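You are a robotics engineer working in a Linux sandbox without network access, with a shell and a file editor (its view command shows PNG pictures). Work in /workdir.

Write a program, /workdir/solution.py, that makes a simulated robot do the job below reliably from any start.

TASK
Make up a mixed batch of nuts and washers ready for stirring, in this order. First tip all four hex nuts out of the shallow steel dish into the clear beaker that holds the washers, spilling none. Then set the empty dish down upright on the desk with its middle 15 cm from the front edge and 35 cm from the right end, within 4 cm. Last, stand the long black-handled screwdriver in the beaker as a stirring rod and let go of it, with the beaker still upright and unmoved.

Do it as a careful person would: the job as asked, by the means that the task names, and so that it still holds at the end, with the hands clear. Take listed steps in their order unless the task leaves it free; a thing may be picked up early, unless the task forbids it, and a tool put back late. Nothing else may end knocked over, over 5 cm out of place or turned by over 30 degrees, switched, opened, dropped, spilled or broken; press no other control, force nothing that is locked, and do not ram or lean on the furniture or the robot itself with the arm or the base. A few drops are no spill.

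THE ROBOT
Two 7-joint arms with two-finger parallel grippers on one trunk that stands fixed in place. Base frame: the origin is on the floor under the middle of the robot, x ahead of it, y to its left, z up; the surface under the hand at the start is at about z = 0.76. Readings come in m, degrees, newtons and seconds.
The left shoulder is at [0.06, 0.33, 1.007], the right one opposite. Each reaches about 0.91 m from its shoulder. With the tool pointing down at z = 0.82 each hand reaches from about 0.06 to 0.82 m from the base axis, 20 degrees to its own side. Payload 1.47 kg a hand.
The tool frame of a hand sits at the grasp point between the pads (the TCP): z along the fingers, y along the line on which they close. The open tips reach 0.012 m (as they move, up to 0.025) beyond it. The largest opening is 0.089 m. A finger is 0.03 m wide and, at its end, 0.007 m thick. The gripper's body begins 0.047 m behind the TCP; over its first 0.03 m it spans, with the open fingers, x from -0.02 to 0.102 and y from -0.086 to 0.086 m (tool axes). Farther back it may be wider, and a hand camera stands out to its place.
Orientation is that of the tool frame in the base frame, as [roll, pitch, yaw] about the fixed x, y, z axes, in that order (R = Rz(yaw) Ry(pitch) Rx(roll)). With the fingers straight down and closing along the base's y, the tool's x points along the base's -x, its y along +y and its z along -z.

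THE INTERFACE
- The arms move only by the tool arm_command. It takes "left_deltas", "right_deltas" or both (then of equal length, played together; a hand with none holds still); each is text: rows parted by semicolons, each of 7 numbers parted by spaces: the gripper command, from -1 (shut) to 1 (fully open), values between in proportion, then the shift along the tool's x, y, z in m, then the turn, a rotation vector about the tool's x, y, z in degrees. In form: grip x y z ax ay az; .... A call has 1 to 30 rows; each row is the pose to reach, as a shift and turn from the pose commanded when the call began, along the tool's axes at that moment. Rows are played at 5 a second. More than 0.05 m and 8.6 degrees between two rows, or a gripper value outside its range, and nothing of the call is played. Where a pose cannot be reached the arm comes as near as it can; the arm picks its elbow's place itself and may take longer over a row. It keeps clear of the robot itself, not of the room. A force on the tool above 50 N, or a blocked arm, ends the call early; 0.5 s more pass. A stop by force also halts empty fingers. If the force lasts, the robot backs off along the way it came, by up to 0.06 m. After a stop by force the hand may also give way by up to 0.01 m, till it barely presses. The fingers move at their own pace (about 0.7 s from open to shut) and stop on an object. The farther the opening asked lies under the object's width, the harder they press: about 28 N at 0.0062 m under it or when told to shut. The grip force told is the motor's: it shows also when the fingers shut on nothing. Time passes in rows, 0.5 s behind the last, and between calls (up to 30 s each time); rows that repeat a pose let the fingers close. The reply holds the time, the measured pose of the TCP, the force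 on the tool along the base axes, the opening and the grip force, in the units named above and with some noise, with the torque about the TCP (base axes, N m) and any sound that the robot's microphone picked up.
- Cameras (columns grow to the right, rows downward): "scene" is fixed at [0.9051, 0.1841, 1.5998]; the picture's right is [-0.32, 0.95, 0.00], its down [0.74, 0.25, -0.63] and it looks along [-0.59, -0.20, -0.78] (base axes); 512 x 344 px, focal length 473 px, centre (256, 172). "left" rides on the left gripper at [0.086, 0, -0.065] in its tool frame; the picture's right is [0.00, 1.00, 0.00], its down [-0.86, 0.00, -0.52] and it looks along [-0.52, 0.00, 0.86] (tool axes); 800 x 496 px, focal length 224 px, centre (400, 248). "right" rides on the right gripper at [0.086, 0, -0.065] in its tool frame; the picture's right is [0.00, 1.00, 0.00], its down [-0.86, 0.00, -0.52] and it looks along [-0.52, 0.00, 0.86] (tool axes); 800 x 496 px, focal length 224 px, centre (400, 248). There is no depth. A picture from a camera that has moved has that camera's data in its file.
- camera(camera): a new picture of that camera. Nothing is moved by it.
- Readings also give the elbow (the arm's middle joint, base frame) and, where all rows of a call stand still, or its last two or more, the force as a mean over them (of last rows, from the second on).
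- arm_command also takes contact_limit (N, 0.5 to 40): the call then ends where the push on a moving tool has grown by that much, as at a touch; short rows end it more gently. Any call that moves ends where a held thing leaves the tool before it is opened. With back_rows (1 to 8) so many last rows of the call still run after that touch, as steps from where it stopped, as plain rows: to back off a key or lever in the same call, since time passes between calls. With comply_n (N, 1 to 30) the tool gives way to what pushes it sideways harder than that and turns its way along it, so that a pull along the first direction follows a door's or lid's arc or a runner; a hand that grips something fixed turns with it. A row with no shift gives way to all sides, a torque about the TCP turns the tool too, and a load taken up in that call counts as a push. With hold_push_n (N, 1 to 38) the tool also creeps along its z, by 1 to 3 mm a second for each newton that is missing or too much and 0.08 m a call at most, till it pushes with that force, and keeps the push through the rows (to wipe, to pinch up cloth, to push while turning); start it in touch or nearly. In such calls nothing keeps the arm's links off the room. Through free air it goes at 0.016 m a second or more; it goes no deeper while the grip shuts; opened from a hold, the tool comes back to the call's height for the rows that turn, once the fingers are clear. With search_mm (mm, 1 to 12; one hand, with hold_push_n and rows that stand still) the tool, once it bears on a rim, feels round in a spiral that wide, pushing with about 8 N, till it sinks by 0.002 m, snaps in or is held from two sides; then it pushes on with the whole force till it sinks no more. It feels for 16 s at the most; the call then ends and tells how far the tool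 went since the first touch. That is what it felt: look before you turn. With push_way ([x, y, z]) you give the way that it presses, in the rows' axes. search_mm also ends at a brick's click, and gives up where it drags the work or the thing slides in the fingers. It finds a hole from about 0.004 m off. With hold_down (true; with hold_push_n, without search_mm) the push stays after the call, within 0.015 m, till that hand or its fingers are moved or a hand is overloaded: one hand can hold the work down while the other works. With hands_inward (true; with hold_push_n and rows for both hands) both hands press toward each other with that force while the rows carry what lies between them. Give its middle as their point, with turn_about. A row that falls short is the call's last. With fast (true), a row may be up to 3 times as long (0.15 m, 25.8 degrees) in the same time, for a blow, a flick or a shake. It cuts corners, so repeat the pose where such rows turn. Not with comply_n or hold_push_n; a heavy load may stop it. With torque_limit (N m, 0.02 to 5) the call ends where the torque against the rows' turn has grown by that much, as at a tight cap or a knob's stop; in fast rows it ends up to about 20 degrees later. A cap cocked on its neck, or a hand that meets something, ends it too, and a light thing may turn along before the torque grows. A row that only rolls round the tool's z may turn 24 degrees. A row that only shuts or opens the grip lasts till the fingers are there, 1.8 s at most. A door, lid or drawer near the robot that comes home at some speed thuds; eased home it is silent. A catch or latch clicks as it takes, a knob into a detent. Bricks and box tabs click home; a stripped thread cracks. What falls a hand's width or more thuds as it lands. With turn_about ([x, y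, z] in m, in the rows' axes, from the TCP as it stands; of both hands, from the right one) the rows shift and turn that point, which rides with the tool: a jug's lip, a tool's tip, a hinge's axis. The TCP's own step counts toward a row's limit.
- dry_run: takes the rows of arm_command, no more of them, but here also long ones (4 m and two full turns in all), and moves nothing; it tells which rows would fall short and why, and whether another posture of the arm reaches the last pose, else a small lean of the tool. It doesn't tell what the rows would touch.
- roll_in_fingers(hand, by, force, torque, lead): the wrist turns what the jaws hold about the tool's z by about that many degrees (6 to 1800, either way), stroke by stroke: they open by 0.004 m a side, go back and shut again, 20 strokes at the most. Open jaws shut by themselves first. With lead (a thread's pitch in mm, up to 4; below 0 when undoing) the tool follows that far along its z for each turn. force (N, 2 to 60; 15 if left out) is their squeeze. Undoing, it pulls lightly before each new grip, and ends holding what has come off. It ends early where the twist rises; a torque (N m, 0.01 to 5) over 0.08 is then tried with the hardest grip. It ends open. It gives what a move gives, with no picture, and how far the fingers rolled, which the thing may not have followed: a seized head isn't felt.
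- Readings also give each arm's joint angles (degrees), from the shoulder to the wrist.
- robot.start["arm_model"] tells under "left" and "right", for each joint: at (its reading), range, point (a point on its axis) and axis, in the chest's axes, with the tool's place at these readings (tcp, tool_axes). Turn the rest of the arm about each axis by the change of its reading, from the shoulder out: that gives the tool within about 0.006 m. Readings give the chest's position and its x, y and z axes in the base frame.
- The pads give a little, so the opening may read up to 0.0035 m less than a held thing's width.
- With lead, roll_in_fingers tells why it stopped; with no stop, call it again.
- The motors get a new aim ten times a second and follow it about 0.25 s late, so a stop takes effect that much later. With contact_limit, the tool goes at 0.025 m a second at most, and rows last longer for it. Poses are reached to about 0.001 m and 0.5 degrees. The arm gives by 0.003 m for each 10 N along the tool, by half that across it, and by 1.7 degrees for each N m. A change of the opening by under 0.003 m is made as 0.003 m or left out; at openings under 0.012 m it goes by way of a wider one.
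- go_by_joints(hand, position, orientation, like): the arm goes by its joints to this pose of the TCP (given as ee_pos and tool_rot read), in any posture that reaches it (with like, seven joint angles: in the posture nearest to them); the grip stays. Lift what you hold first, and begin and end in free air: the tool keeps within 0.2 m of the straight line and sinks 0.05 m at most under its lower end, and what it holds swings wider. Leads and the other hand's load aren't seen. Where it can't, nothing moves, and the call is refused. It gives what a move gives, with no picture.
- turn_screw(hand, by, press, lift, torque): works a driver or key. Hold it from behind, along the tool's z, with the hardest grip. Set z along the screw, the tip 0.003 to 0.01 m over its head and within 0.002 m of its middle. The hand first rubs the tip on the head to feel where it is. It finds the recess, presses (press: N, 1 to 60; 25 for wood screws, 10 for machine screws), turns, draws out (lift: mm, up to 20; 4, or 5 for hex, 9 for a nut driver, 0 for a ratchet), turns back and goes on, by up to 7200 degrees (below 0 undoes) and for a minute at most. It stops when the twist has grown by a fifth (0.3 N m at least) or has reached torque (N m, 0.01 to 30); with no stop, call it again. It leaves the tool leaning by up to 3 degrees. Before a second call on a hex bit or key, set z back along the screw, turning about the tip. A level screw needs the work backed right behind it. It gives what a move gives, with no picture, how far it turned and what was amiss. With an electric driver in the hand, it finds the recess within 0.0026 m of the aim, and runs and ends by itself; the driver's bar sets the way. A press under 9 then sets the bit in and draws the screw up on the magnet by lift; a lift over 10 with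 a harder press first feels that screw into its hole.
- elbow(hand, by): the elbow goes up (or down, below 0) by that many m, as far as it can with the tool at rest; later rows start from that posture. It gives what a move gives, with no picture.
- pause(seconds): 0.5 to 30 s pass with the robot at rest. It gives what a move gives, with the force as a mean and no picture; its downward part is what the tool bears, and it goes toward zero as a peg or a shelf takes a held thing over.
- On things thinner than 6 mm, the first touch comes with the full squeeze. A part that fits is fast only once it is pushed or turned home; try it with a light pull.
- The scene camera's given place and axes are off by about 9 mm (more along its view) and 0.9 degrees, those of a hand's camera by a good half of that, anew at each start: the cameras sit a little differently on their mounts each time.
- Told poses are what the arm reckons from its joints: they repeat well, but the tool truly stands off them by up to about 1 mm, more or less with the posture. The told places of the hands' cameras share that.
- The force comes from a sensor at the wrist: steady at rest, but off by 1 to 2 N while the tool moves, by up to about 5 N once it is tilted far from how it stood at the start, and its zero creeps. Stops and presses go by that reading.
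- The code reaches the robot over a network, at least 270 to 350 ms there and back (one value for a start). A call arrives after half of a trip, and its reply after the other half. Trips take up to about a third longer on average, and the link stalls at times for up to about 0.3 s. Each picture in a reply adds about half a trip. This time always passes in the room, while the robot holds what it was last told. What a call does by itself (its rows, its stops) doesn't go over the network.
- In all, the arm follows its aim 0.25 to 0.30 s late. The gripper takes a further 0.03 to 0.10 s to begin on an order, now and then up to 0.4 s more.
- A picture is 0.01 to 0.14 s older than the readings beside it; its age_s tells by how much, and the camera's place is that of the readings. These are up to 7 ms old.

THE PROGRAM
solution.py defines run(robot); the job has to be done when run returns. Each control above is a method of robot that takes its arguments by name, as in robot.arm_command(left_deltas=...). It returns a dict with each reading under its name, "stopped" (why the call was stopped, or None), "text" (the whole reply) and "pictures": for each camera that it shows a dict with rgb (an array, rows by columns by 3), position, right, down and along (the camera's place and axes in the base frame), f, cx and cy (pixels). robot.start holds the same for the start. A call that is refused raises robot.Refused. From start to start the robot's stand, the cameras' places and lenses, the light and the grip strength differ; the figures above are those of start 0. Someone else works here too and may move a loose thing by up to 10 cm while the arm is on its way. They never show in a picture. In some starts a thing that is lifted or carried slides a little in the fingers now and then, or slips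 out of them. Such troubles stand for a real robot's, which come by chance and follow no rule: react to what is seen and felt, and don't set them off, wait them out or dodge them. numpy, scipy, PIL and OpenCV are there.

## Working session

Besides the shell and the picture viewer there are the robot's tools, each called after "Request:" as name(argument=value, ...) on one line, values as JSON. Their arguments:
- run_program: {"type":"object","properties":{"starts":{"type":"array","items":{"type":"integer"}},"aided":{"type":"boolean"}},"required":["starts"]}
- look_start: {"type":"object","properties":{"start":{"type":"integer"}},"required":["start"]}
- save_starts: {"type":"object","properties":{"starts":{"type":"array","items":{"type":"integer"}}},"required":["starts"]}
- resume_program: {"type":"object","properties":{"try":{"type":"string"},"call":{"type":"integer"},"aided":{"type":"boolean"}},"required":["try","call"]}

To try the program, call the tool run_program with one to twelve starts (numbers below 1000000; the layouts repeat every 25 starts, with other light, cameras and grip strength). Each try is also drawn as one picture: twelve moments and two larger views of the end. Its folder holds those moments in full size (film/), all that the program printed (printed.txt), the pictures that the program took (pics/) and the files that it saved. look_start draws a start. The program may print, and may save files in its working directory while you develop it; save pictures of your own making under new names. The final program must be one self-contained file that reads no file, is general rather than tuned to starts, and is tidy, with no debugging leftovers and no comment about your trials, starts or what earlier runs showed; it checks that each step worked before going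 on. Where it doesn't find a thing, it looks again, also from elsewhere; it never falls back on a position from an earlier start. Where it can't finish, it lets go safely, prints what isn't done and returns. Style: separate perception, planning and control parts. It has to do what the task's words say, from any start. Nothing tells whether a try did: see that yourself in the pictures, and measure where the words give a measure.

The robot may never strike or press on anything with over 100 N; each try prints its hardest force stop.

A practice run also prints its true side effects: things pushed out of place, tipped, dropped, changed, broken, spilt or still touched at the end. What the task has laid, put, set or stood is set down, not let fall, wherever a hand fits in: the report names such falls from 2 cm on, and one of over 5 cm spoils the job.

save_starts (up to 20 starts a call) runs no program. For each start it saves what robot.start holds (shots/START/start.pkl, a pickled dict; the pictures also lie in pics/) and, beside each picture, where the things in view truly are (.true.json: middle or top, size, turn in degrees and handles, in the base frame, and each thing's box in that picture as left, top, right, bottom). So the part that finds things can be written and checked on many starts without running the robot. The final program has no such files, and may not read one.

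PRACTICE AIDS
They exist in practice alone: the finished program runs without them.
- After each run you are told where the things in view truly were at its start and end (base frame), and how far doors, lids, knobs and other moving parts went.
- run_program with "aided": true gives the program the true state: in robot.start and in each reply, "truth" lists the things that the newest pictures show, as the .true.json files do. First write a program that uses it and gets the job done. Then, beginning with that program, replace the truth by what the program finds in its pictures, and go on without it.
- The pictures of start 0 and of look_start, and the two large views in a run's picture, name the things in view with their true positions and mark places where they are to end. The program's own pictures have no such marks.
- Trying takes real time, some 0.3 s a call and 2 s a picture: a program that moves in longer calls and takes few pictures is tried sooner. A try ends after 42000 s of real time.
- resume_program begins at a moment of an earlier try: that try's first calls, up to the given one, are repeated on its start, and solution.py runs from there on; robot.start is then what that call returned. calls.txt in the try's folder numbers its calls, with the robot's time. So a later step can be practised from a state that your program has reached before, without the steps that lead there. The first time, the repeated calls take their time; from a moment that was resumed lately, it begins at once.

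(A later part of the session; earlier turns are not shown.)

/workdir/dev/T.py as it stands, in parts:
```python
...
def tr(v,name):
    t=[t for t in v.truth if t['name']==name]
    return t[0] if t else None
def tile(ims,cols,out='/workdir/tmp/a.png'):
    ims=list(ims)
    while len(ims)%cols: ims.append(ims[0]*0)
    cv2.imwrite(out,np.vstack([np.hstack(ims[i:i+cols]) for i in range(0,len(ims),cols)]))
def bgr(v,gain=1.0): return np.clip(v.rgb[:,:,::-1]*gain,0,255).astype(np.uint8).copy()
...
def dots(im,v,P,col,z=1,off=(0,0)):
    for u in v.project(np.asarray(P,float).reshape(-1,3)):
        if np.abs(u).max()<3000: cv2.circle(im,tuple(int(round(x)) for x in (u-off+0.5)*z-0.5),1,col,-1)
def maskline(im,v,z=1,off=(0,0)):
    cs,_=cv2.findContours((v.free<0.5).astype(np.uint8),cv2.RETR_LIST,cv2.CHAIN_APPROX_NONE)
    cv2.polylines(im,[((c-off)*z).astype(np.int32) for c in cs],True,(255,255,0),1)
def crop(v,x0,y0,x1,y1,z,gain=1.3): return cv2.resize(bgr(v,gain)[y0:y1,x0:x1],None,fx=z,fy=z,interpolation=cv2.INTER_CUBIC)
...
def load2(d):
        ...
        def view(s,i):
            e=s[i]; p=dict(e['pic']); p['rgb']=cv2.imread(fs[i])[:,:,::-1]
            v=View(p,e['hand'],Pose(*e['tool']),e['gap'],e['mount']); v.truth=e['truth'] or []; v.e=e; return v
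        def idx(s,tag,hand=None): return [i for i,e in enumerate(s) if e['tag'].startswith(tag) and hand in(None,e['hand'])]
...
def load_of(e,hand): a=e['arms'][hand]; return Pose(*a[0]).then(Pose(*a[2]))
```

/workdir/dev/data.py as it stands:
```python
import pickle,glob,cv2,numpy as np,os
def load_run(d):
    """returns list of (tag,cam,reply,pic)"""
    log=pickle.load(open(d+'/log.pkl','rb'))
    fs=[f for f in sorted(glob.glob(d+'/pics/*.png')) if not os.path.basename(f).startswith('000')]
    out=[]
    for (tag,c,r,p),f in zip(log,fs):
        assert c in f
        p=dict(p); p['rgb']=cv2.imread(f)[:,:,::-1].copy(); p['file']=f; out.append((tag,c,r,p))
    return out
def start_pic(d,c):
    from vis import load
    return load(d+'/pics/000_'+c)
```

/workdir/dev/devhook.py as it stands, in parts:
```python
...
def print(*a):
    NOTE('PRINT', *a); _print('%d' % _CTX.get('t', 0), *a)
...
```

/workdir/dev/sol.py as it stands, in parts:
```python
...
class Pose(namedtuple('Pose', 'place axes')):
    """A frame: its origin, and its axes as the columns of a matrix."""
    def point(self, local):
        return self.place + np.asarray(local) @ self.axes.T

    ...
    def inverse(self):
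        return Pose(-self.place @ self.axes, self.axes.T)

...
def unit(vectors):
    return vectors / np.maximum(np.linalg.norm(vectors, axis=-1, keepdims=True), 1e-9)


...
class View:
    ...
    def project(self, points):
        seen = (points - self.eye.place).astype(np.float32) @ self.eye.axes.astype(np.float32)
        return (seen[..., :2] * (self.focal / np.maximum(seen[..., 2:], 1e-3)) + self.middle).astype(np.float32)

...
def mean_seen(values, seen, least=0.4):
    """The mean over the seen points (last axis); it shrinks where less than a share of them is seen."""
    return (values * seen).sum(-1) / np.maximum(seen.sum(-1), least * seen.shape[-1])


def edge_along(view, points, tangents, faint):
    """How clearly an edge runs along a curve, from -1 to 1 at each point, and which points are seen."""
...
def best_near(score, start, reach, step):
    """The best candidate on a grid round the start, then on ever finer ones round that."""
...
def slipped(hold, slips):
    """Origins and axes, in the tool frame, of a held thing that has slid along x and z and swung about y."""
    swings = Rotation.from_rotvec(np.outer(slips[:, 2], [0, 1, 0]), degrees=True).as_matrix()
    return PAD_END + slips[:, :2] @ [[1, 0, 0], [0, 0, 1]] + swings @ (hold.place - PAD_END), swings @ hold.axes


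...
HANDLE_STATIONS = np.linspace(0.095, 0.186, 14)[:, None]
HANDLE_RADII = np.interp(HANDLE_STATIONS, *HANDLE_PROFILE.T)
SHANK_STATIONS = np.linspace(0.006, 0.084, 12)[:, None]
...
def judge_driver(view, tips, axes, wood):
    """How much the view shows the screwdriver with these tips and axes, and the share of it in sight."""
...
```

```bash
cd /workdir/dev && cat parts/16_things.py; cat devhook.py build.py T.py; ls /workdir /workdir/runs /workdir/runs/009
```

```text
# ---- The desk ---------------------------------------------------------------------------------------

class Desk(namedtuple('Desk', 'corner inward leftward')):
    """The desk's front right corner and the directions from it along its two edges."""

    def place(self, from_front, from_right):
        return self.corner + from_front * self.inward + from_right * self.leftward


def wood_begins(chart, axis):
    """The points at which, along that axis of the map, seen ground gives way to a long stretch of wood."""
    wood, seen, grid = (np.moveaxis(a, axis, 1) for a in (chart.wood, chart.seen, chart.grid))
    points = []
    for line, known, places in zip(wood > 0.55, seen, grid):
        runs = np.nonzero(np.convolve(line & known, np.ones(12), 'valid') == 12)[0]
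        if len(runs) and runs[0] >= 4 and known[runs[0] - 4:runs[0]].all():
            points.append(places[runs[0], :2])
    return np.array(points).reshape(-1, 2)


def best_line(points, angles):
    """The line with a normal at one of these headings that most points lie on: heading, offset, count."""
    best = (0.0, 0.0, 0)
    for angle in angles if len(points) else ():
        offsets = points @ heading(angle)[:2]
        close = abs(offsets[:, None] - offsets) < 0.003
        members = close[close.sum(1).argmax()]
        if members.sum() > best[2]:
            best = (angle, offsets[members].mean() - DeskMap.STEP / 2, members.sum())
    return best


def find_desk(views, wood):
    chart = DeskMap(views, wood, (0.1, -0.9), (0.85, 0.6), DESK_HEIGHT)
    angle, front, front_count = best_line(wood_begins(chart, 0), np.arange(-25, 25, 0.25))
    _, end, end_count = best_line(wood_begins(chart, 1), [angle + 90])
    if front_count < 80 or end_count < 25:
        return None
    inward, leftward = heading(angle)[:2], heading(angle + 90)[:2]
    return Desk(front * inward + end * leftward, inward, leftward)


# ---- The dish ---------------------------------------------------------------------------------------

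RING = heading(np.arange(0.0, 360.0, 7.5))
RING_WAY = np.cross(UP, RING)


def at_height(places, height):
    """Level places as points this high over the desk, each with room for a curve round it."""
    return np.c_[places[:, :2], np.full(len(places), DESK_HEIGHT + height)][:, None]


def judge_rim(view, middles, outward, tangents, wood):
    """How much the view shows a steel rim round these middles, and the share of it in sight."""
    rim = middles + DISH_RADIUS * outward
    edge, seen = edge_along(view, rim, tangents, 0.15)
    step = woodiness(view, rim + 0.002 * outward, wood)[0] - woodiness(view, rim - 0.002 * outward, wood)[0]
    return mean_seen(edge + step, seen) / 2, seen.mean(-1)


def find_dish(views, wood, low, high):
    """The middle of the dish as it stands on the desk between two corners."""
    score = over_views(views, lambda view, at: judge_rim(view, at_height(at, DISH_HEIGHT), RING, RING_WAY, wood))
    spots = DeskMap(views, wood, low, high, DESK_HEIGHT + DISH_HEIGHT).round_spots(0.046, 0.06, 5)
    return best_of(best_near(score, spot, (0.012, 0.012), (0.0015, 0.0015)) for spot in spots)


def slipped(hold, slips):
    """Origins and axes, in the tool frame, of a held thing that has slid along x and z and swung about y."""
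    swings = Rotation.from_rotvec(np.outer(slips[:, 2], [0, 1, 0]), degrees=True).as_matrix()
    return PAD_END + slips[:, :2] @ [[1, 0, 0], [0, 0, 1]] + swings @ (hold.place - PAD_END), swings @ hold.axes


def find_dish_slip(view, wood, hold):
    """How far the pinched dish has slid and swung from this hold."""
    def score(slips):
        middles, axes = slipped(hold, slips)
        turn = np.swapaxes(view.tool.axes @ axes, 1, 2)
        fit = judge_rim(view, view.tool.point(middles)[:, None], RING @ turn, RING_WAY @ turn, wood)[0]
        return fit - 0.003 * abs(slips[:, 2])
    return best_near(score, (0, 0.005, 0), (0.007, 0.011, 14), (0.001, 0.001, 2))


def dish_outline(rim):
    """Points that enclose the dish with this rim."""
    return rim.point(np.vstack([(DISH_RADIUS + 0.004) * RING, (DISH_RADIUS - 0.003) * RING - 0.022 * UP]))


def has_nuts(view, rim):
    """Whether some nut-sized patch of the dish's floor shows edges in all directions, unlike the smooth steel."""
    grid = level_grid((-0.036, -0.036), (0.0361, 0.0361), 0.001, -0.011)
    pixels = view.project(rim.point(grid))
    open_floor = (np.hypot(grid[..., 0], grid[..., 1]) < 0.036) & (pick(cv2.blur(view.free, (17, 17)), pixels) > 0.99)
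    edges = pick(view.edges, pixels)
    edges = cv2.blur(edges / (edges[..., 2:] + 0.08 ** 2) * open_floor[..., None], (15, 15),
                     borderType=cv2.BORDER_CONSTANT)
    NOTE('nutness', float((edges[..., 2] - np.hypot(edges[..., 0], edges[..., 1])).max()))
    return (edges[..., 2] - np.hypot(edges[..., 0], edges[..., 1])).max() > 0.27


def find_strays(earlier, views, wood, middle):
    """Places round this one where all views show a small grey thing that the earlier views did not."""
    def small_spots(chart):
        return chart.standing_out(lambda x, y: np.hypot(x, y) < 0.008, lambda x, y: abs(np.hypot(x, y) - 0.02) < 0.004)
    corners = (middle - 0.2, middle + 0.2, DESK_HEIGHT + 0.005)
    before = DeskMap(earlier, wood, *corners)
    now = np.min([small_spots(DeskMap([view], wood, *corners)) for view in views], 0)
    new = np.where(cv2.erode(before.wood, np.ones((5, 5))) > 0.6, now, 0)
    NOTE('strays', [((before.grid[c][:2] - middle).round(3), round(float(new[c]), 2)) for c in before.peaks(new, 3)])
    return [before.grid[cell][:2] for cell in before.peaks(new, 4) if new[cell] > 0.3]


# ---- The beaker -------------------------------------------------------------------------------------

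def judge_glass_rim(view, at):
    """How much the view shows the beaker's rim over these places, and the share of it in sight."""
    edge, seen = edge_along(view, at_height(at, BEAKER_HEIGHT) + BEAKER_RADIUS * RING, RING_WAY, 0.06)
    return mean_seen(edge, seen), seen.mean(-1)


def judge_beaker(view, at, wood):
    """The same for the whole beaker: the desk shows through the glass, and steel parts lie on its floor."""
    rim, share = judge_glass_rim(view, at)
    floor = at_height(at, 0.005)
    clear = mean_seen(*woodiness(view, at_height(at, BEAKER_HEIGHT) + 0.029 * RING[::2], wood), 0.1)
    parts, parts_seen = woodiness(view, floor + np.vstack([0.008 * RING[::4], 0.02 * RING[::2]]), wood)
    around, around_seen = woodiness(view, floor + 0.043 * RING[::2], wood)
    patch = mean_seen(1 - parts, parts_seen) - mean_seen(1 - around, around_seen)
    return rim * np.clip(0.4 + 1.5 * patch, 0.2, 1) * np.clip(2 * clear, 0.2, 1), share


def glass_rim_near(view, place):
    """The place of the beaker's axis by its rim alone, for when its floor is hidden."""
    return best_near(lambda at: judge_glass_rim(view, at)[0], place, (0.012, 0.012), (0.0015, 0.0015))


def beaker_near(views, wood, place):
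    """The place of the beaker's axis, if it is close to this one."""
    score = over_views(views, lambda view, at: judge_beaker(view, at, wood))
    return best_near(score, place, (0.015, 0.015), (0.0015, 0.0015))


def find_beaker(views, wood, low, high):
    """The place of the beaker's axis between two corners."""
    spots = DeskMap(views, wood, low, high).round_spots(0.026, 0.045, 8)
    return best_of(beaker_near(views, wood, spot) for spot in spots)


# ---- The screwdriver --------------------------------------------------------------------------------

HANDLE_PROFILE = np.array([(0.094, 0.0078), (0.099, 0.0087), (0.106, 0.008), (0.114, 0.008), (0.13, 0.0099),
                           (0.15, 0.0116), (0.17, 0.0127), (0.18, 0.0126), (0.186, 0.0118)])
HANDLE_STATIONS = np.linspace(0.095, 0.186, 14)[:, None]
HANDLE_RADII = np.interp(HANDLE_STATIONS, *HANDLE_PROFILE.T)
SHANK_STATIONS = np.linspace(0.006, 0.084, 12)[:, None]
HANDLE_MIDDLE = 0.145


def judge_driver(view, tips, axes, wood):
    """How much the view shows the screwdriver with these tips and axes, and the share of it in sight."""
    tips, axes = tips[:, None], axes[:, None]
    spine = tips + HANDLE_STATIONS * axes
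    sideways = unit(np.cross(axes, spine - view.eye.place))
    outward = np.concatenate([sideways, -sideways], 1)
    outline = np.concatenate([spine, spine], 1) + np.vstack([HANDLE_RADII] * 2) * outward
    edge, seen = edge_along(view, outline, axes, 0.15)
    step = woodiness(view, outline + 0.002 * outward, wood)[0] - woodiness(view, outline - 0.002 * outward, wood)[0]
    shank, shank_seen = edge_along(view, tips + SHANK_STATIONS * axes, axes, 0.06)
    butt = np.array([-0.009, -0.006, -0.003, 0.003, 0.006, 0.009])[:, None]
    colour, butt_seen = woodiness(view, tips + (DRIVER_LENGTH + butt) * axes, wood)
    end = 2 * mean_seen(colour * np.sign(butt[:, 0]), butt_seen, 1.0)
    return (0.25 * mean_seen(edge + step, seen) + 0.35 * mean_seen(shank, shank_seen) + 0.15 * end,
            (seen.mean(-1) + shank_seen.mean(-1)) / 2)


def lying_driver(at):
    """Tips and axes of a screwdriver that lies on the desk: middle of its handle and heading of its butt."""
    axes = heading(at[:, 2]) * np.cos(np.radians(DRIVER_SLOPE)) + UP * np.sin(np.radians(DRIVER_SLOPE))
    return at_height(at, 0.0118)[:, 0] - HANDLE_MIDDLE * axes, axes


def find_driver(views, wood, low, high):
    """The middle of the lying screwdriver's handle and the heading of its butt, between two corners."""
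    score = over_views(views, lambda view, at: judge_driver(view, *lying_driver(at), wood))
    rough = []
    for spot, angle in DeskMap(views, wood, low, high, DESK_HEIGHT + 0.012).bars(0.1, 0.02, 5):
        for butt in (angle, angle + 180):
            frame = np.c_[heading(butt), heading(butt + 90), UP]

            def placed(offsets):
                return np.r_[spot, butt] + offsets @ frame.T
            match = best_near(lambda offsets: score(placed(offsets)), (0, 0, 0), (0.016, 0.004, 8), (0.004, 0.002, 2))
            rough.append(Match(placed(match.at), match.score))
    return best_of(rough)


def find_driver_slip(views, wood, tool, hold):
    """How far the screwdriver has slid and swung from this hold, with the holding tool at this pose."""
    def judge(view, slips):
        tips, axes = slipped(hold, slips)
        return judge_driver(view, tool.point(tips), axes[..., 0] @ tool.axes.T, wood)
    fit = over_views(views, judge)
    return best_near(lambda slips: fit(slips) - 5 * abs(slips[:, 0]) - 0.01 * abs(slips[:, 2]),
                     (0, 0.005, 0), (0.008, 0.01, 8), (0.002, 0.001, 1))


def find_standing_driver(views, wood, beaker):
    """The screwdriver with its tip on the beaker's floor: where its axis meets the floor and the rim's plane."""
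    def judge(view, at):
        tips, tops = at_height(beaker + at[:, :2], 0.008), at_height(beaker + at[:, 2:], BEAKER_HEIGHT)
        return judge_driver(view, tips[:, 0], unit(tops - tips)[:, 0], wood)
    score = over_views(views, judge)
    ring = heading(np.arange(0, 360, 10.0))[:, :2]
    feet = np.vstack([0.028 * ring[::2], 0.02 * ring[::3], 0.01 * ring[::6]])
    rough = np.array([[*foot, *top] for foot in feet for top in 0.025 * ring])
    return best_of(best_near(score, rough[k], [0.004] * 4, [0.002] * 4) for k in np.argsort(-score(rough))[:3])


# ---------------- development hooks ----------------
import pickle as _pk, inspect as _ins
np.set_printoptions(precision=4, suppress=True, linewidth=200)
_LOG, _TXT, _CTX = [], [], {}
def _fmt(a):
    if isinstance(a, Match): return '%s %.2f' % (a.at, a.score)
    return '%.4f' % a if isinstance(a, float) else str(a)
def NOTE(*a):
    _TXT.append('%5.1f ' % _CTX.get('t', 0) + ' '.join(_fmt(x) for x in a))
_print = print
def print(*a):
    NOTE('PRINT', *a); _print('%d' % _CTX.get('t', 0), *a)
_look, _play, _run = Arm.look, Arm.play, run
def _truth(r):
    for t in r.get('truth') or []:
        if t['name'] in ('fuse dish', 'lab beaker', 'flat screwdriver'): _CTX[t['name']] = t
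class _Rob:
    def __init__(s, r): s._r = r
    def __getattr__(s, k): return getattr(s._r, k)
    def camera(s, **k):
        r = s._r.camera(**k); _CTX['cam'] = r; _truth(r); return r
    def dry_run(s, **k):
        r = s._r.dry_run(**k)
        if 'fall short' in r['text']: NOTE('DRY', r['text'][:150])
        return r
def _look2(self):
    v = _look(self); r = _CTX['cam']; st = _ins.stack()
    tag = '/'.join(f.function for f in st[1:3])
    job = _CTX['job']
    _LOG.append(dict(tag=tag, hand=self.hand, tool=tuple(v.tool), gap=v.gap, mount=self.mount, wood=job.wood, truth=r.get('truth'), t=_CTX.get('t', 0),
                     places=dict(job.places), arms={a.hand: (tuple(a.pose), a.gap, None if a.hold is None else tuple(a.hold)) for a in (job.left, job.right)},
                     pic={k: x for k, x in r['pictures'][self.hand].items() if k != 'rgb'}))
    extra = ''
    for a, n in ((job.right, 'fuse dish'), (job.left, 'flat screwdriver')):
        if a.hold is not None and n in _CTX: extra += ' true in-hand %s' % (a.pose.inverse().point(np.array(_CTX[n]['centre'])) * 1000).round(1)
    NOTE('look', len(_LOG) - 1, self.hand, tag)
    return v
def _play2(self, poses, **o):
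    try: return _play(self, poses, **o)
    finally:
        r = self.reading; _CTX['t'] = r['time']; _truth(r)
        n = 'fuse dish' if self.hand == 'right' else 'flat screwdriver'
        if self.hold is not None and any(t['name'] == n for t in r.get('truth') or []):
            NOTE('HOLD', self.hand, _ins.stack()[3].function, (self.pose.inverse().point(np.array(_CTX[n]['centre'])) * 1000).round(1))
        if r.get('heard') or (r['stopped'] and 'as much as' not in r['stopped']): NOTE('HEARD/STOP', r.get('heard'), r['stopped'], self.pose.place)
Arm.look, Arm.play = _look2, _play2
_init = Job.__init__
def _init2(self, robot): _init(self, robot); _CTX['job'] = self
Job.__init__ = _init2
def run(robot):
    try: _run(_Rob(robot))
    finally:
        _pk.dump(_LOG, open('log2.pkl', 'wb')); open('log.txt', 'w').write('\n'.join(_TXT) + '\n')
import glob,sys,re
def source(): return ''.join(open(f).read() for f in sorted(glob.glob('/workdir/dev/parts/*.py'))).rstrip()+'\n'
def build(): open('/workdir/dev/sol.py','w').write(source()+'\ndef NOTE(*a): pass\n')
if __name__=='__main__':
    build(); s=source()
    if 'final' in sys.argv: s=re.sub(r'(?m)^ *NOTE\(.*\n','',s)
    else:
        s+=open('/workdir/dev/devhook.py').read()
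        for f in sys.argv[1:]: s+=open(f).read()
    open('/workdir/solution.py','w').write(s)
import sys,time,pickle,numpy as np,cv2
sys.path.insert(0,'/workdir/dev')
from build import build; build()
import sol; from sol import *
from data import load_run
np.set_printoptions(precision=3,suppress=True,linewidth=200)
CAM=np.array([[0,1,0],[-0.8557,0,-0.5174],[-0.5174,0,0.8557]]).T
GAP=dict(dish_high=.022,dish_pre=.022,free=.022,sd_pre=.05,**{k:.006 for k in 'shut lift up phi55 phi110 back low'.split()})
def views_of(d,mounts=None):
    out={}
    for tag,c,r,p in load_run(d):
        if c=='scene': continue
        C=np.array([p['right'],p['down'],p['along']]).T; Rt=C@CAM.T
        tool=Pose(p['position']-Rt@[0.086,0,-0.065],Rt)
        gap=GAP.get(tag,0.0888) if not(tag=='end' and c=='left') else 0.07
        v=View(p,c,tool,gap,mounts[c] if mounts else np.zeros(6)); v.truth=r.get('truth'); v.tag=tag; v.reply=r
        out[tag if tag not in out else tag+'2']=v
    return out
def tr(v,name):
    t=[t for t in v.truth if t['name']==name]
    return t[0] if t else None
def tile(ims,cols,out='/workdir/tmp/a.png'):
    ims=list(ims)
    while len(ims)%cols: ims.append(ims[0]*0)
    cv2.imwrite(out,np.vstack([np.hstack(ims[i:i+cols]) for i in range(0,len(ims),cols)]))
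def bgr(v,gain=1.0): return np.clip(v.rgb[:,:,::-1]*gain,0,255).astype(np.uint8).copy()
def cal(s):
    m,w=pickle.load(open('/workdir/tmp/cal.pkl','rb'))[s]
    return views_of(f'/workdir/runs/006_start{s}',m),w
def dots(im,v,P,col,z=1,off=(0,0)):
    for u in v.project(np.asarray(P,float).reshape(-1,3)):
        if np.abs(u).max()<3000: cv2.circle(im,tuple(int(round(x)) for x in (u-off+0.5)*z-0.5),1,col,-1)
def maskline(im,v,z=1,off=(0,0)):
    cs,_=cv2.findContours((v.free<0.5).astype(np.uint8),cv2.RETR_LIST,cv2.CHAIN_APPROX_NONE)
    cv2.polylines(im,[((c-off)*z).astype(np.int32) for c in cs],True,(255,255,0),1)
def crop(v,x0,y0,x1,y1,z,gain=1.3): return cv2.resize(bgr(v,gain)[y0:y1,x0:x1],None,fx=z,fy=z,interpolation=cv2.INTER_CUBIC)
import glob,os
def load2(d):
    log=pickle.load(open(d+'/log2.pkl','rb'))
    fs=[f for f in sorted(glob.glob(d+'/pics/*.png')) if not os.path.basename(f).startswith('000')]
    class L(list):
        def view(s,i):
            e=s[i]; p=dict(e['pic']); p['rgb']=cv2.imread(fs[i])[:,:,::-1]
            v=View(p,e['hand'],Pose(*e['tool']),e['gap'],e['mount']); v.truth=e['truth'] or []; v.e=e; return v
        def idx(s,tag,hand=None): return [i for i,e in enumerate(s) if e['tag'].startswith(tag) and hand in(None,e['hand'])]
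    return L(log)
def load_of(e,hand): a=e['arms'][hand]; return Pose(*a[0]).then(Pose(*a[2]))
/workdir:
dev
pics
runs
shots
solution.py
start0
tmp

/workdir/runs:
002_start0
003_start0
004_start0
005_start1
005_start2
005_start3
005_start4
005_start5
005_start6
005_start7
005_start8
006_start10
006_start11
006_start12
006_start13
006_start14
006_start15
006_start16
006_start17
006_start18
006_start19
006_start20
006_start9
007_start0
008_start14
008_start19
008_start20
008_start9
009_start12
009_start21
009_start22
009_start23
009_start24
009_start9ls: cannot access '/workdir/runs/009': No such file or directory
```

```bash
cd /workdir/runs && for s in 22 21 9; do echo == $s; grep -v ' look ' 009_start$s/log.txt | cut -c1-130 | head -80; done; ls 009_start22; cat 009_start22/calls.txt | cut -c1-110 | sed -n 25,60p
```

```text
== 22
 20.2 spot dish [ 0.5897 -0.1277] 0.60
 20.2 spot beaker [0.5692 0.0302] 0.65
 20.2 spot screwdriver [ 0.5678  0.1852 17.75  ] 0.68
 25.2 spot beaker [0.571  0.0288] 0.81
 28.0 spot dish [ 0.5907 -0.1295] 0.52
 28.0 spot beaker [0.5703 0.0281] 0.89
 31.9 spot dish [ 0.5885 -0.1289] 0.66
 34.2 spot dish [ 0.5889 -0.1286] 0.65
 41.9 pinch 20.0000 -0.0023 0.0059 [ 0.0024  0.0014 -0.5   ] 0.75
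 44.4 HOLD right tip_nuts [ 1.6 40.  36.3]
 44.4 slip [0.0019 0.0019 0.    ] 0.75
 46.9 HOLD right tip_nuts [ 2.1 40.4 35.6]
 46.9 slip [ 0.002   0.0033 -0.25  ] 0.69
 46.9 pour Pour(way=-54.94307465409561, grip=-9.94307465409561)
 52.0 HOLD right aim_dish [ 2.  39.7 36. ]
 52.0 slip [0.0018 0.0029 0.    ] 0.74
 58.4 HOLD right tilt_dish [ 1.4 39.9 37.1]
 58.4 confirm [0.5703 0.0316] 0.89
 70.0 HOLD right tilt_dish [ 0.7 40.3 36.7]
 72.9 HOLD right tilt_dish [ 1.1 40.6 36.3]
 78.0 HOLD right tilt_dish [ 1.3 38.9 38.9]
 78.0 slip [ 0.001   0.0066 -1.75  ] 0.73
 78.0 nutness 0.0221
 83.1 HEARD/STOP None stopped in row 18 (right hand): the held thing left the tool; the commanded pose is now the measured one [ 0
 83.1 PRINT Setback: the right hand lost what it held.
 92.0 spot dish [ 0.5052 -0.2062] 0.45
 92.0 spot beaker [0.5694 0.0263] 0.88
 94.7 spot beaker [0.5706 0.0291] 0.80
 98.1 strays [(array([-0.068, -0.2  ]), 0.43)]
102.4 spot screwdriver [ 0.5652  0.1833 17.    ] 0.63
107.1 spot screwdriver [ 0.563   0.1823 17.    ] 0.60
116.5 grip 0.0006 0.0261
119.6 HOLD left stand_driver [-66.2   0.1  15.9]
119.6 slip [ 0.     -0.0014  1.375 ] 0.53
119.6 spot beaker [0.5686 0.0277] 0.82
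127.3 HOLD left aim_driver [-66.4   0.   16.7]
127.3 slip [ 0.0025  0.0008 -1.75  ] 0.35
127.3 spot beaker [0.5685 0.0261] 0.66
131.7 HOLD left stand_driver [-66.1   0.4  16.5]
131.7 slip [-0.002  -0.0001  0.    ] 0.35
136.9 HOLD left attempt [-66.   -0.3  16. ]
136.9 touch 0.0037
138.8 HOLD left stand_driver [-66.7   0.   16.4]
148.8 end [0.5697 0.0277] 0.58 [-0.0255 -0.009   0.0192  0.0038] 0.49
== 21
 20.3 spot dish [ 0.5877 -0.1318] 0.62
 20.3 spot beaker [0.5703 0.0285] 0.61
 20.3 spot screwdriver [ 0.5705  0.1844 16.5   ] 0.70
 25.4 spot beaker [0.57   0.0276] 0.72
 28.3 spot dish [ 0.5889 -0.131 ] 0.57
 28.3 spot beaker [0.5713 0.0288] 0.74
 32.3 spot dish [ 0.5884 -0.1315] 0.69
 34.7 spot dish [ 0.589  -0.1318] 0.65
 42.9 pinch 20.0000 -0.0025 0.0059 [ 0.0006  0.0004 -1.5   ] 0.76
 45.5 HEARD/STOP None stopped in row 5 (right hand): the held thing left the tool; the commanded pose is now the measured one [ 0.
 45.5 PRINT Setback: the right hand lost what it held.
 55.0 spot beaker [0.5703 0.0272] 0.72
 58.1 spot dish [ 0.5921 -0.1284] 0.60
 58.1 spot beaker [0.5709 0.0284] 0.72
 62.1 spot dish [ 0.5914 -0.1289] 0.69
 64.4 spot dish [ 0.592  -0.1292] 0.65
 72.3 pinch 20.0000 -0.0025 0.0059 [ 0.0003  0.0003 -1.25  ] 0.76
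 74.9 HOLD right tip_nuts [ 1.7 39.8 35.7]
 74.9 slip [ 0.0001  0.0014 -1.25  ] 0.77
 77.7 HOLD right tip_nuts [ 1.  40.2 35.7]
 77.7 slip [ 0.0003  0.003  -1.75  ] 0.68
 77.7 pour Pour(way=-54.951894119347514, grip=-9.951894119347514)
 82.9 HOLD right aim_dish [ 1.6 39.1 35.9]
 82.9 slip [-0.0001  0.0034 -1.5   ] 0.77
 89.2 HOLD right tilt_dish [ 0.7 39.4 37.5]
 89.2 confirm [0.569  0.0274] 0.89
100.8 HOLD right tilt_dish [-0.3 39.8 37.5]
103.5 HOLD right tilt_dish [-0.1 40.  37.9]
108.7 HOLD right tilt_dish [ 1.5 38.6 36.1]
108.7 slip [-0.0014  0.0031 -1.    ] 0.78
108.7 nutness 0.0153
114.6 HOLD right set_dish_down [ 1.2 40.4 42.8]
114.6 slip [-0.0018  0.01    0.    ] 0.78
118.8 HOLD right place_dish [ 1.7 41.2 44.3]
118.8 down True [ 0.5159 -0.2073  0.7779]
124.1 spot dish [ 0.5138 -0.2054] 0.69
128.1 spot beaker [0.5689 0.0273] 0.68
131.5 strays [(array([-0.074, -0.2  ]), 0.43), (array([-0.041, -0.2  ]), 0.37)]
135.9 spot screwdriver [ 0.5686  0.185  16.    ] 0.65
140.8 spot screwdriver [ 0.5615  0.1835 16.    ] 0.64
150.2 grip 0.0012 0.0260
153.4 HOLD left stand_driver [-68.6   0.3  16.5]
153.4 slip [-0.0025 -0.0003  0.    ] 0.49
153.4 spot beaker [0.569  0.0294] 0.81
161.0 HOLD left aim_driver [-69.8   0.1  22.3]
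161.0 slip [0.0005 0.002  2.25  ] 0.29
161.0 spot beaker [0.5705 0.0291] 0.59
165.4 HOLD left stand_driver [-69.1   0.1  22.4]
165.4 slip [0.    0.002 2.125] 0.30
170.3 HOLD left attempt [-69.    0.   21.6]
170.3 touch 0.0110
172.5 HOLD left stand_driver [-69.1   0.2  21.8]
182.5 end [0.5695 0.0293] 0.62 [-0.0243 -0.0047  0.0187  0.0067] 0.56
== 9
 20.0 spot dish [ 0.5855 -0.1777] 0.62
 20.0 spot beaker [ 0.5676 -0.0199] 0.64
 20.0 spot screwdriver [ 0.5683  0.1342 16.5   ] 0.67
 25.3 spot beaker [ 0.5694 -0.0196] 0.73
 28.6 spot dish [ 0.5887 -0.1784] 0.56
 28.6 spot beaker [ 0.5704 -0.0211] 0.70
 32.4 spot dish [ 0.5861 -0.1784] 0.68
 34.7 spot dish [ 0.5868 -0.1787] 0.69
 42.9 pinch 20.0000 -0.0029 0.0060 [ 0.0013  0.0033 -1.    ] 0.77
 45.4 HOLD right tip_nuts [ 1.1 40.  35.7]
 45.4 slip [ 0.0005  0.005  -1.5   ] 0.77
 48.0 HOLD right tip_nuts [ 1.2 41.4 35.7]
 48.0 slip [ 0.0015  0.0039 -0.75  ] 0.71
 48.0 pour Pour(way=-58.813580927547626, grip=-13.813580927547626)
 53.1 HOLD right aim_dish [ 2.1 40.  35.4]
 53.1 slip [-0.0003  0.005  -0.75  ] 0.74
 59.3 HOLD right tilt_dish [ 1.3 39.3 36.8]
 59.3 confirm [ 0.5681 -0.0184] 0.83
 71.1 HOLD right tilt_dish [ 0.9 40.3 36.4]
 74.0 HOLD right tilt_dish [ 0.4 40.4 36.4]
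 78.8 HOLD right tilt_dish [ 1.8 39.8 35.4]
 78.8 slip [-0.0004  0.0061 -0.25  ] 0.75
 78.8 nutness 0.0154
 84.4 HOLD right set_dish_down [ 2.2 41.5 37.5]
 84.4 slip [ 0.0003  0.0088 -1.    ] 0.77
 89.7 HOLD right place_dish [ 1.4 42.1 36.7]
 89.7 down True [ 0.5164 -0.2461  0.7747]
 94.9 spot dish [ 0.5139 -0.241 ] 0.67
 99.2 spot beaker [ 0.568  -0.0197] 0.72
102.5 strays [(array([-0.026, -0.2  ]), 0.39), (array([-0.089, -0.2  ]), 0.39), (array([0.013, 0.019]), 0.14)]
106.6 spot screwdriver [ 0.5666  0.1343 16.25  ] 0.67
111.1 spot screwdriver [ 0.5642  0.134  16.25  ] 0.61
119.9 grip 0.0007 0.0261
122.8 HOLD left stand_driver [-67.4   1.4  15.6]
122.8 slip [-0.0005 -0.0006  0.    ] 0.53
122.8 spot beaker [ 0.5683 -0.0206] 0.76
130.2 HOLD left aim_driver [-66.5   0.9  16. ]
130.2 slip [ 0.0025 -0.0009  0.25  ] 0.30
130.2 spot beaker [ 0.5687 -0.0209] 0.64
134.4 HOLD left stand_driver [-66.3   1.3  16.2]
134.4 slip [ 0.003  -0.0019  0.5   ] 0.31
138.6 HOLD left attempt [-67.1   1.3  16.2]
138.6 touch 0.0174
140.4 HOLD left stand_driver [-66.5   1.1  16. ]
149.6 end [ 0.5703 -0.0202] 0.57 [-0.0267 -0.0005  0.0206  0.0041] 0.50
calls.txt
film
film.png
log.txt
log2.pkl
pics
printed.txt
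solution.py
25 44.4 s arm_command
26 44.8 s camera
27 46.9 s arm_command
28 47.3 s camera
29 47.9 s dry_run
30 52.0 s arm_command
31 52.4 s camera
32 58.4 s arm_command
33 58.8 s camera
34 65.9 s arm_command
35 70.0 s arm_command
36 72.9 s arm_command
37 78.0 s arm_command
38 78.5 s camera
39 83.1 s arm_command
40 84.6 s arm_command
41 85.9 s arm_command
42 89.0 s arm_command
43 92.0 s arm_command
44 92.4 s camera
45 94.7 s arm_command
46 95.1 s camera
47 98.1 s arm_command
48 98.4 s camera
49 102.4 s arm_command
50 102.8 s camera
51 105.3 s arm_command
52 107.1 s arm_command
53 107.4 s camera
54 111.7 s arm_command
55 113.0 s arm_command
56 114.9 s arm_command
57 116.5 s arm_command
58 116.8 s camera
59 117.4 s camera
60 119.6 s arm_command
```

```bash
cd /workdir/dev && cat > t_sd.py <<'E'
from T import *
L=load2('/workdir/runs/009_start21')
ids=L.idx('look_at_driver'); print(ids,[L[i]['tag'] for i in ids])
ims=[]
for i in ids[2:6]:
    v=L.view(i); e=L[i]
    im=bgr(v,1.2); ld=load_of(e,'left')
    dots(im,v,ld.point([(x,0,0) for x in np.linspace(0,0.194,14)]),(0,255,0)); maskline(im,v)
    ims.append(im)
tile(ims,2)
E
python3 t_sd.py
```

```text
[27, 28, 30, 31, 32, 33] ['look_at_driver/pick_driver', 'look_at_driver/pick_driver', 'look_at_driver/aim_driver', 'look_at_driver/aim_driver', 'look_at_driver/stand_driver', 'look_at_driver/stand_driver']
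```

View /workdir/tmp/a.png

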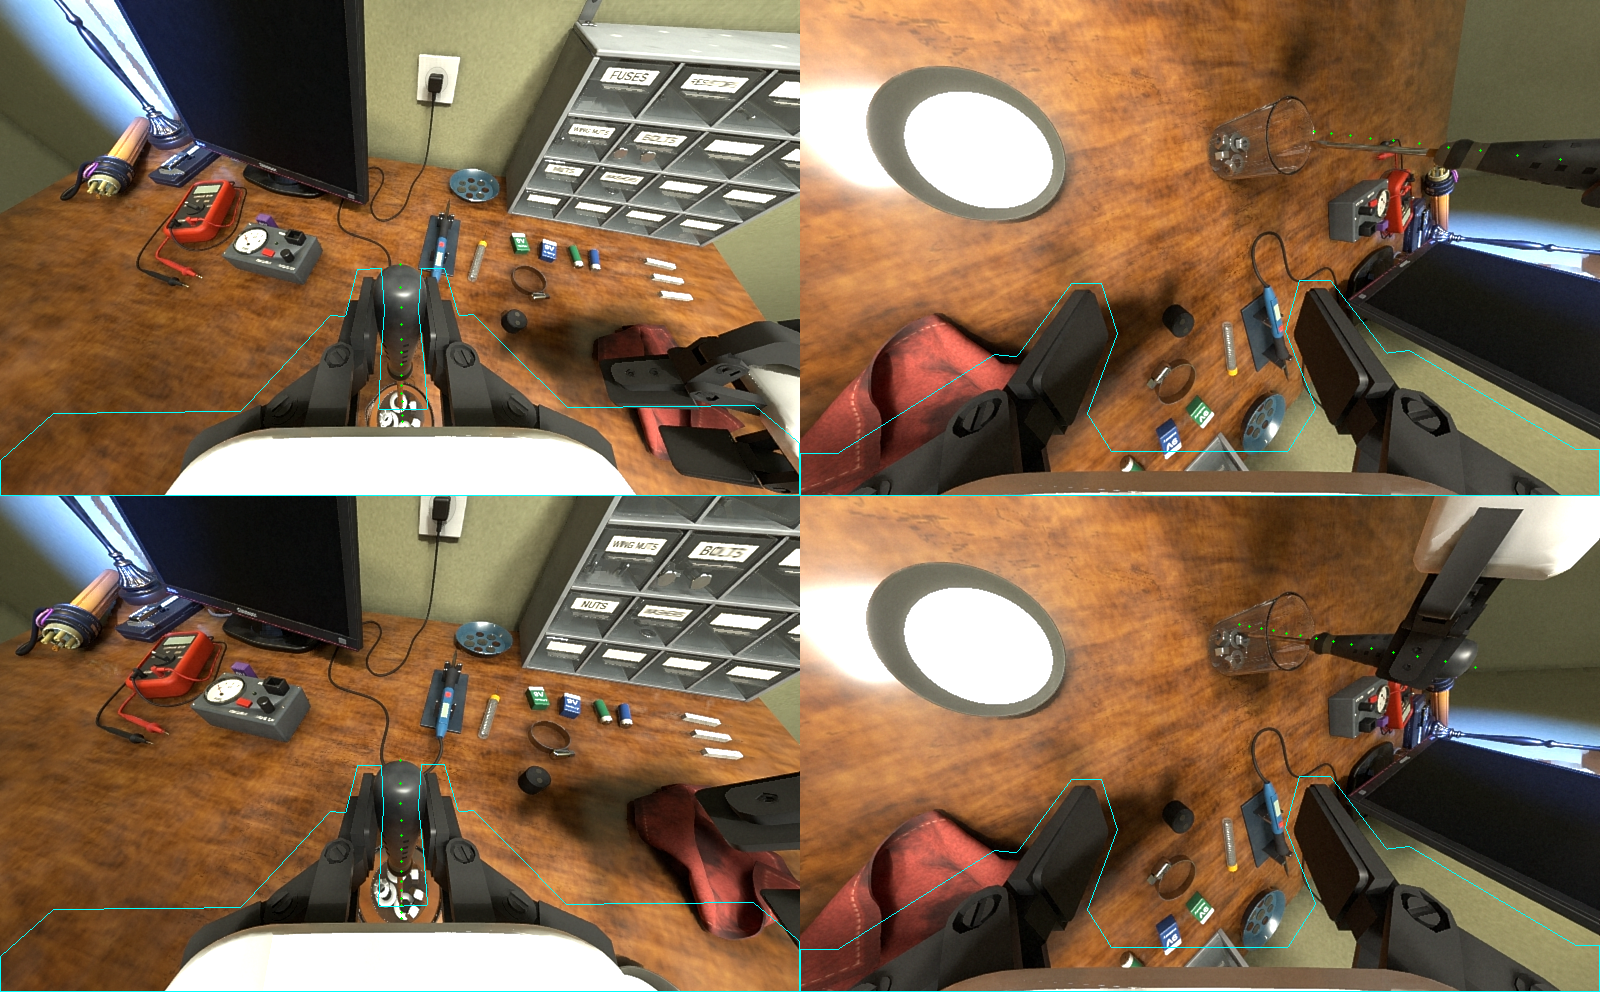

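```bash
cd /workdir/dev && cat > t_sd.py <<'E'
from T import *
def judge(view,tips,axes,use):
    tips, axes = tips[:, None], axes[:, None]
    spine = tips + HANDLE_STATIONS * axes
    sideways = unit(np.cross(axes, spine - view.eye.place))
    outward = np.concatenate([sideways, -sideways], 1)
    outline = np.concatenate([spine, spine], 1) + np.vstack([HANDLE_RADII] * 2) * outward
    edge, seen = edge_along(view, outline, axes, 0.15)
    shank, shank_seen = edge_along(view, tips + SHANK_STATIONS * axes, axes, 0.06)
    return use[0]*mean_seen(edge,seen)+use[1]*mean_seen(shank,shank_seen)
first=True
for d in sorted(glob.glob('/workdir/runs/00[89]_*')):
    L=load2(d)
    ids=L.idx('look_at_driver','right')
    for i in ids:
        v=L.view(i); e=L[i]; t=tr(v,'flat screwdriver') or tr(L.view(i-1),'flat screwdriver')
        if first: print(t); first=False
        tool=Pose(*e['arms']['left'][0])
        if i==ids[0]: hold=Pose(*e['arms']['left'][2]); continue
        true=tool.inverse().point(np.array(t['centre']))*1000
        out=[]
        for use in ((0.5,0.5),):
            def sc(s):
                tips,axes=slipped(hold,s); return judge(v,tool.point(tips),axes[...,0]@tool.axes.T,use)-0.003*abs(s[:,2])
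            m=best_near(sc,(0,0.005,0),(0,0.011,8),(1,0.001,1))
            h=Pose(*(p[0] for p in slipped(hold,m.at[None])))
            out.append('%s %.2f mid %s'%(m.at*[1000,1000,1],m.score,(h.point((0.097,0,0))*1000).round(1)))
        def sc(s):
            tips,axes=slipped(hold,s); return judge_driver(v,tool.point(tips),axes[...,0]@tool.axes.T,e['wood'])[0]-0.003*abs(s[:,2])
        m=best_near(sc,(0,0.005,0),(0,0.011,8),(1,0.001,1))
        print(d[-8:],i,'true',true.round(1),*out,'| full',m.at*[1000,1000,1],'%.2f'%m.score)
E
python3 t_sd.py
```

```text
{'name': 'flat screwdriver', 'centre': [0.471, 0.171, 0.794], 'size': [0.027, 0.027, 0.194], 'yaw': -73.0, 'tilt': 93, 'foot_top_z': [0.772, 0.816]}
_start12 26 true [-64.7  -0.7  16.2] [0.  0.5 0. ] 0.51 mid [-68.1  -0.3  16. ] | full [ 0.    1.5  -1.75] 0.27
_start12 28 true [-64.3  -0.1  15.8] [ 0.  -0.5  1. ] 0.40 mid [-68.1  -0.3  16.2] | full [ 0.     1.375 -1.5  ] 0.35
_start21 31 true [-69.8   0.1  22.3] [0.   2.25 2.25] 0.51 mid [-68.   -0.5  21.3] | full [0.    2.125 2.25 ] 0.30
_start21 33 true [-69.   -0.8  22.6] [0.  0.5 3. ] 0.39 mid [-68.   -0.5  20.5] | full [0.   1.25 2.5 ] 0.33
_start22 25 true [-66.4   0.   16.7] [ 0.    -1.125  0.625] 0.55 mid [-68.7   0.1  15.7] | full [ 0.    -0.75   0.375] 0.28
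_start22 27 true [-66.1   0.4  16.5] [ 0.   -0.5  -0.25] 0.40 mid [-68.7   0.1  15.3] | full [ 0.   -0.5  -0.25] 0.34
_start23 26 true [-65.4  -1.2  20. ] [ 0.    -0.25   3.875] 0.54 mid [-67.9  -0.3  20.4] | full [ 0.    -0.125  3.875] 0.30
_start23 28 true [-64.4  -0.7  19.6] [0.    0.875 1.625] 0.38 mid [-68.   -0.3  18.9] | full [0.   1.75 1.25] 0.32
_start24 26 true [-63.8  -1.1  16. ] [ 0.    -1.125  1.25 ] 0.45 mid [-67.5  -0.7  16.4] | full [ 0.    -1.25   1.375] 0.29
_start24 28 true [-63.2  -0.4  16.1] [ 0.   0.5 -0.5] 0.32 mid [-67.4  -0.7  16. ] | full [ 0.     2.    -1.375] 0.26
9_start9 26 true [-66.5   0.9  16. ] [ 0.    -0.875  0.125] 0.47 mid [-67.9   0.1  15.2] | full [ 0.    -0.625  0.   ] 0.27
9_start9 28 true [-66.3   1.3  16.2] [ 0.   -2.    0.75] 0.38 mid [-67.9   0.1  14.8] | full [ 0.    -1.625  0.625] 0.37
```

```bash
cd /workdir/dev && python3 - <<'E'
s=open('t_sd.py').read()
s=s.replace("if i==ids[0]: hold=Pose(*e['arms']['left'][2]); continue","if i==ids[0]: hold=Pose(*e['arms']['left'][2])\n        else: continue").replace("(0,0.011,8)","(0,0.009,12)").replace("if first: print(t); first=False","")
open('t_sd2.py','w').write(s+"""
ims=[]
for d in sorted(glob.glob('/workdir/runs/009_*'))[:4]:
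    L=load2(d); i=L.idx('look_at_driver','right')[0]; v=L.view(i); ld=load_of(L[i],'left')
    u=v.project(ld.point((0.1,0,0))).astype(int); off=u-(100,60); im=crop(v,*off,*(off+(200,120)),4)
    dots(im,v,ld.point([(x,0,0) for x in np.linspace(0,0.194,14)]),(0,255,0),4,off); ims.append(im)
tile(ims,2)
""")
E
python3 t_sd2.py
```

```text
_start12 23 true [-65.5  -1.   15.6] [ 0.    -0.25   0.625] 0.64 mid [-68.1  -0.3  16. ] | full [ 0.    -0.75   0.375] 0.47
_start21 28 true [-69.6   0.   17.5] [ 0.   -0.25  1.  ] 0.61 mid [-68.1  -0.5  17.4] | full [ 0.   -0.5   0.75] 0.46
_start22 22 true [-66.2   0.1  15.9] [ 0.    -0.625  1.625] 0.65 mid [-68.7   0.1  17.4] | full [ 0.    -1.625  2.   ] 0.49
_start23 23 true [-64.8  -1.   17. ] [0.    0.125 0.625] 0.63 mid [-68.   -0.3  17. ] | full [ 0.    -1.125  1.   ] 0.46
_start24 23 true [-64.   -0.2  16.6] [0.    0.375 1.   ] 0.60 mid [-67.5  -0.7  17.6] | full [ 0.    -0.875  1.375] 0.46
9_start9 23 true [-66.4   1.6  15.6] [0.    0.125 0.   ] 0.60 mid [-67.9   0.1  16. ] | full [ 0.    -2.125  0.875] 0.45
```

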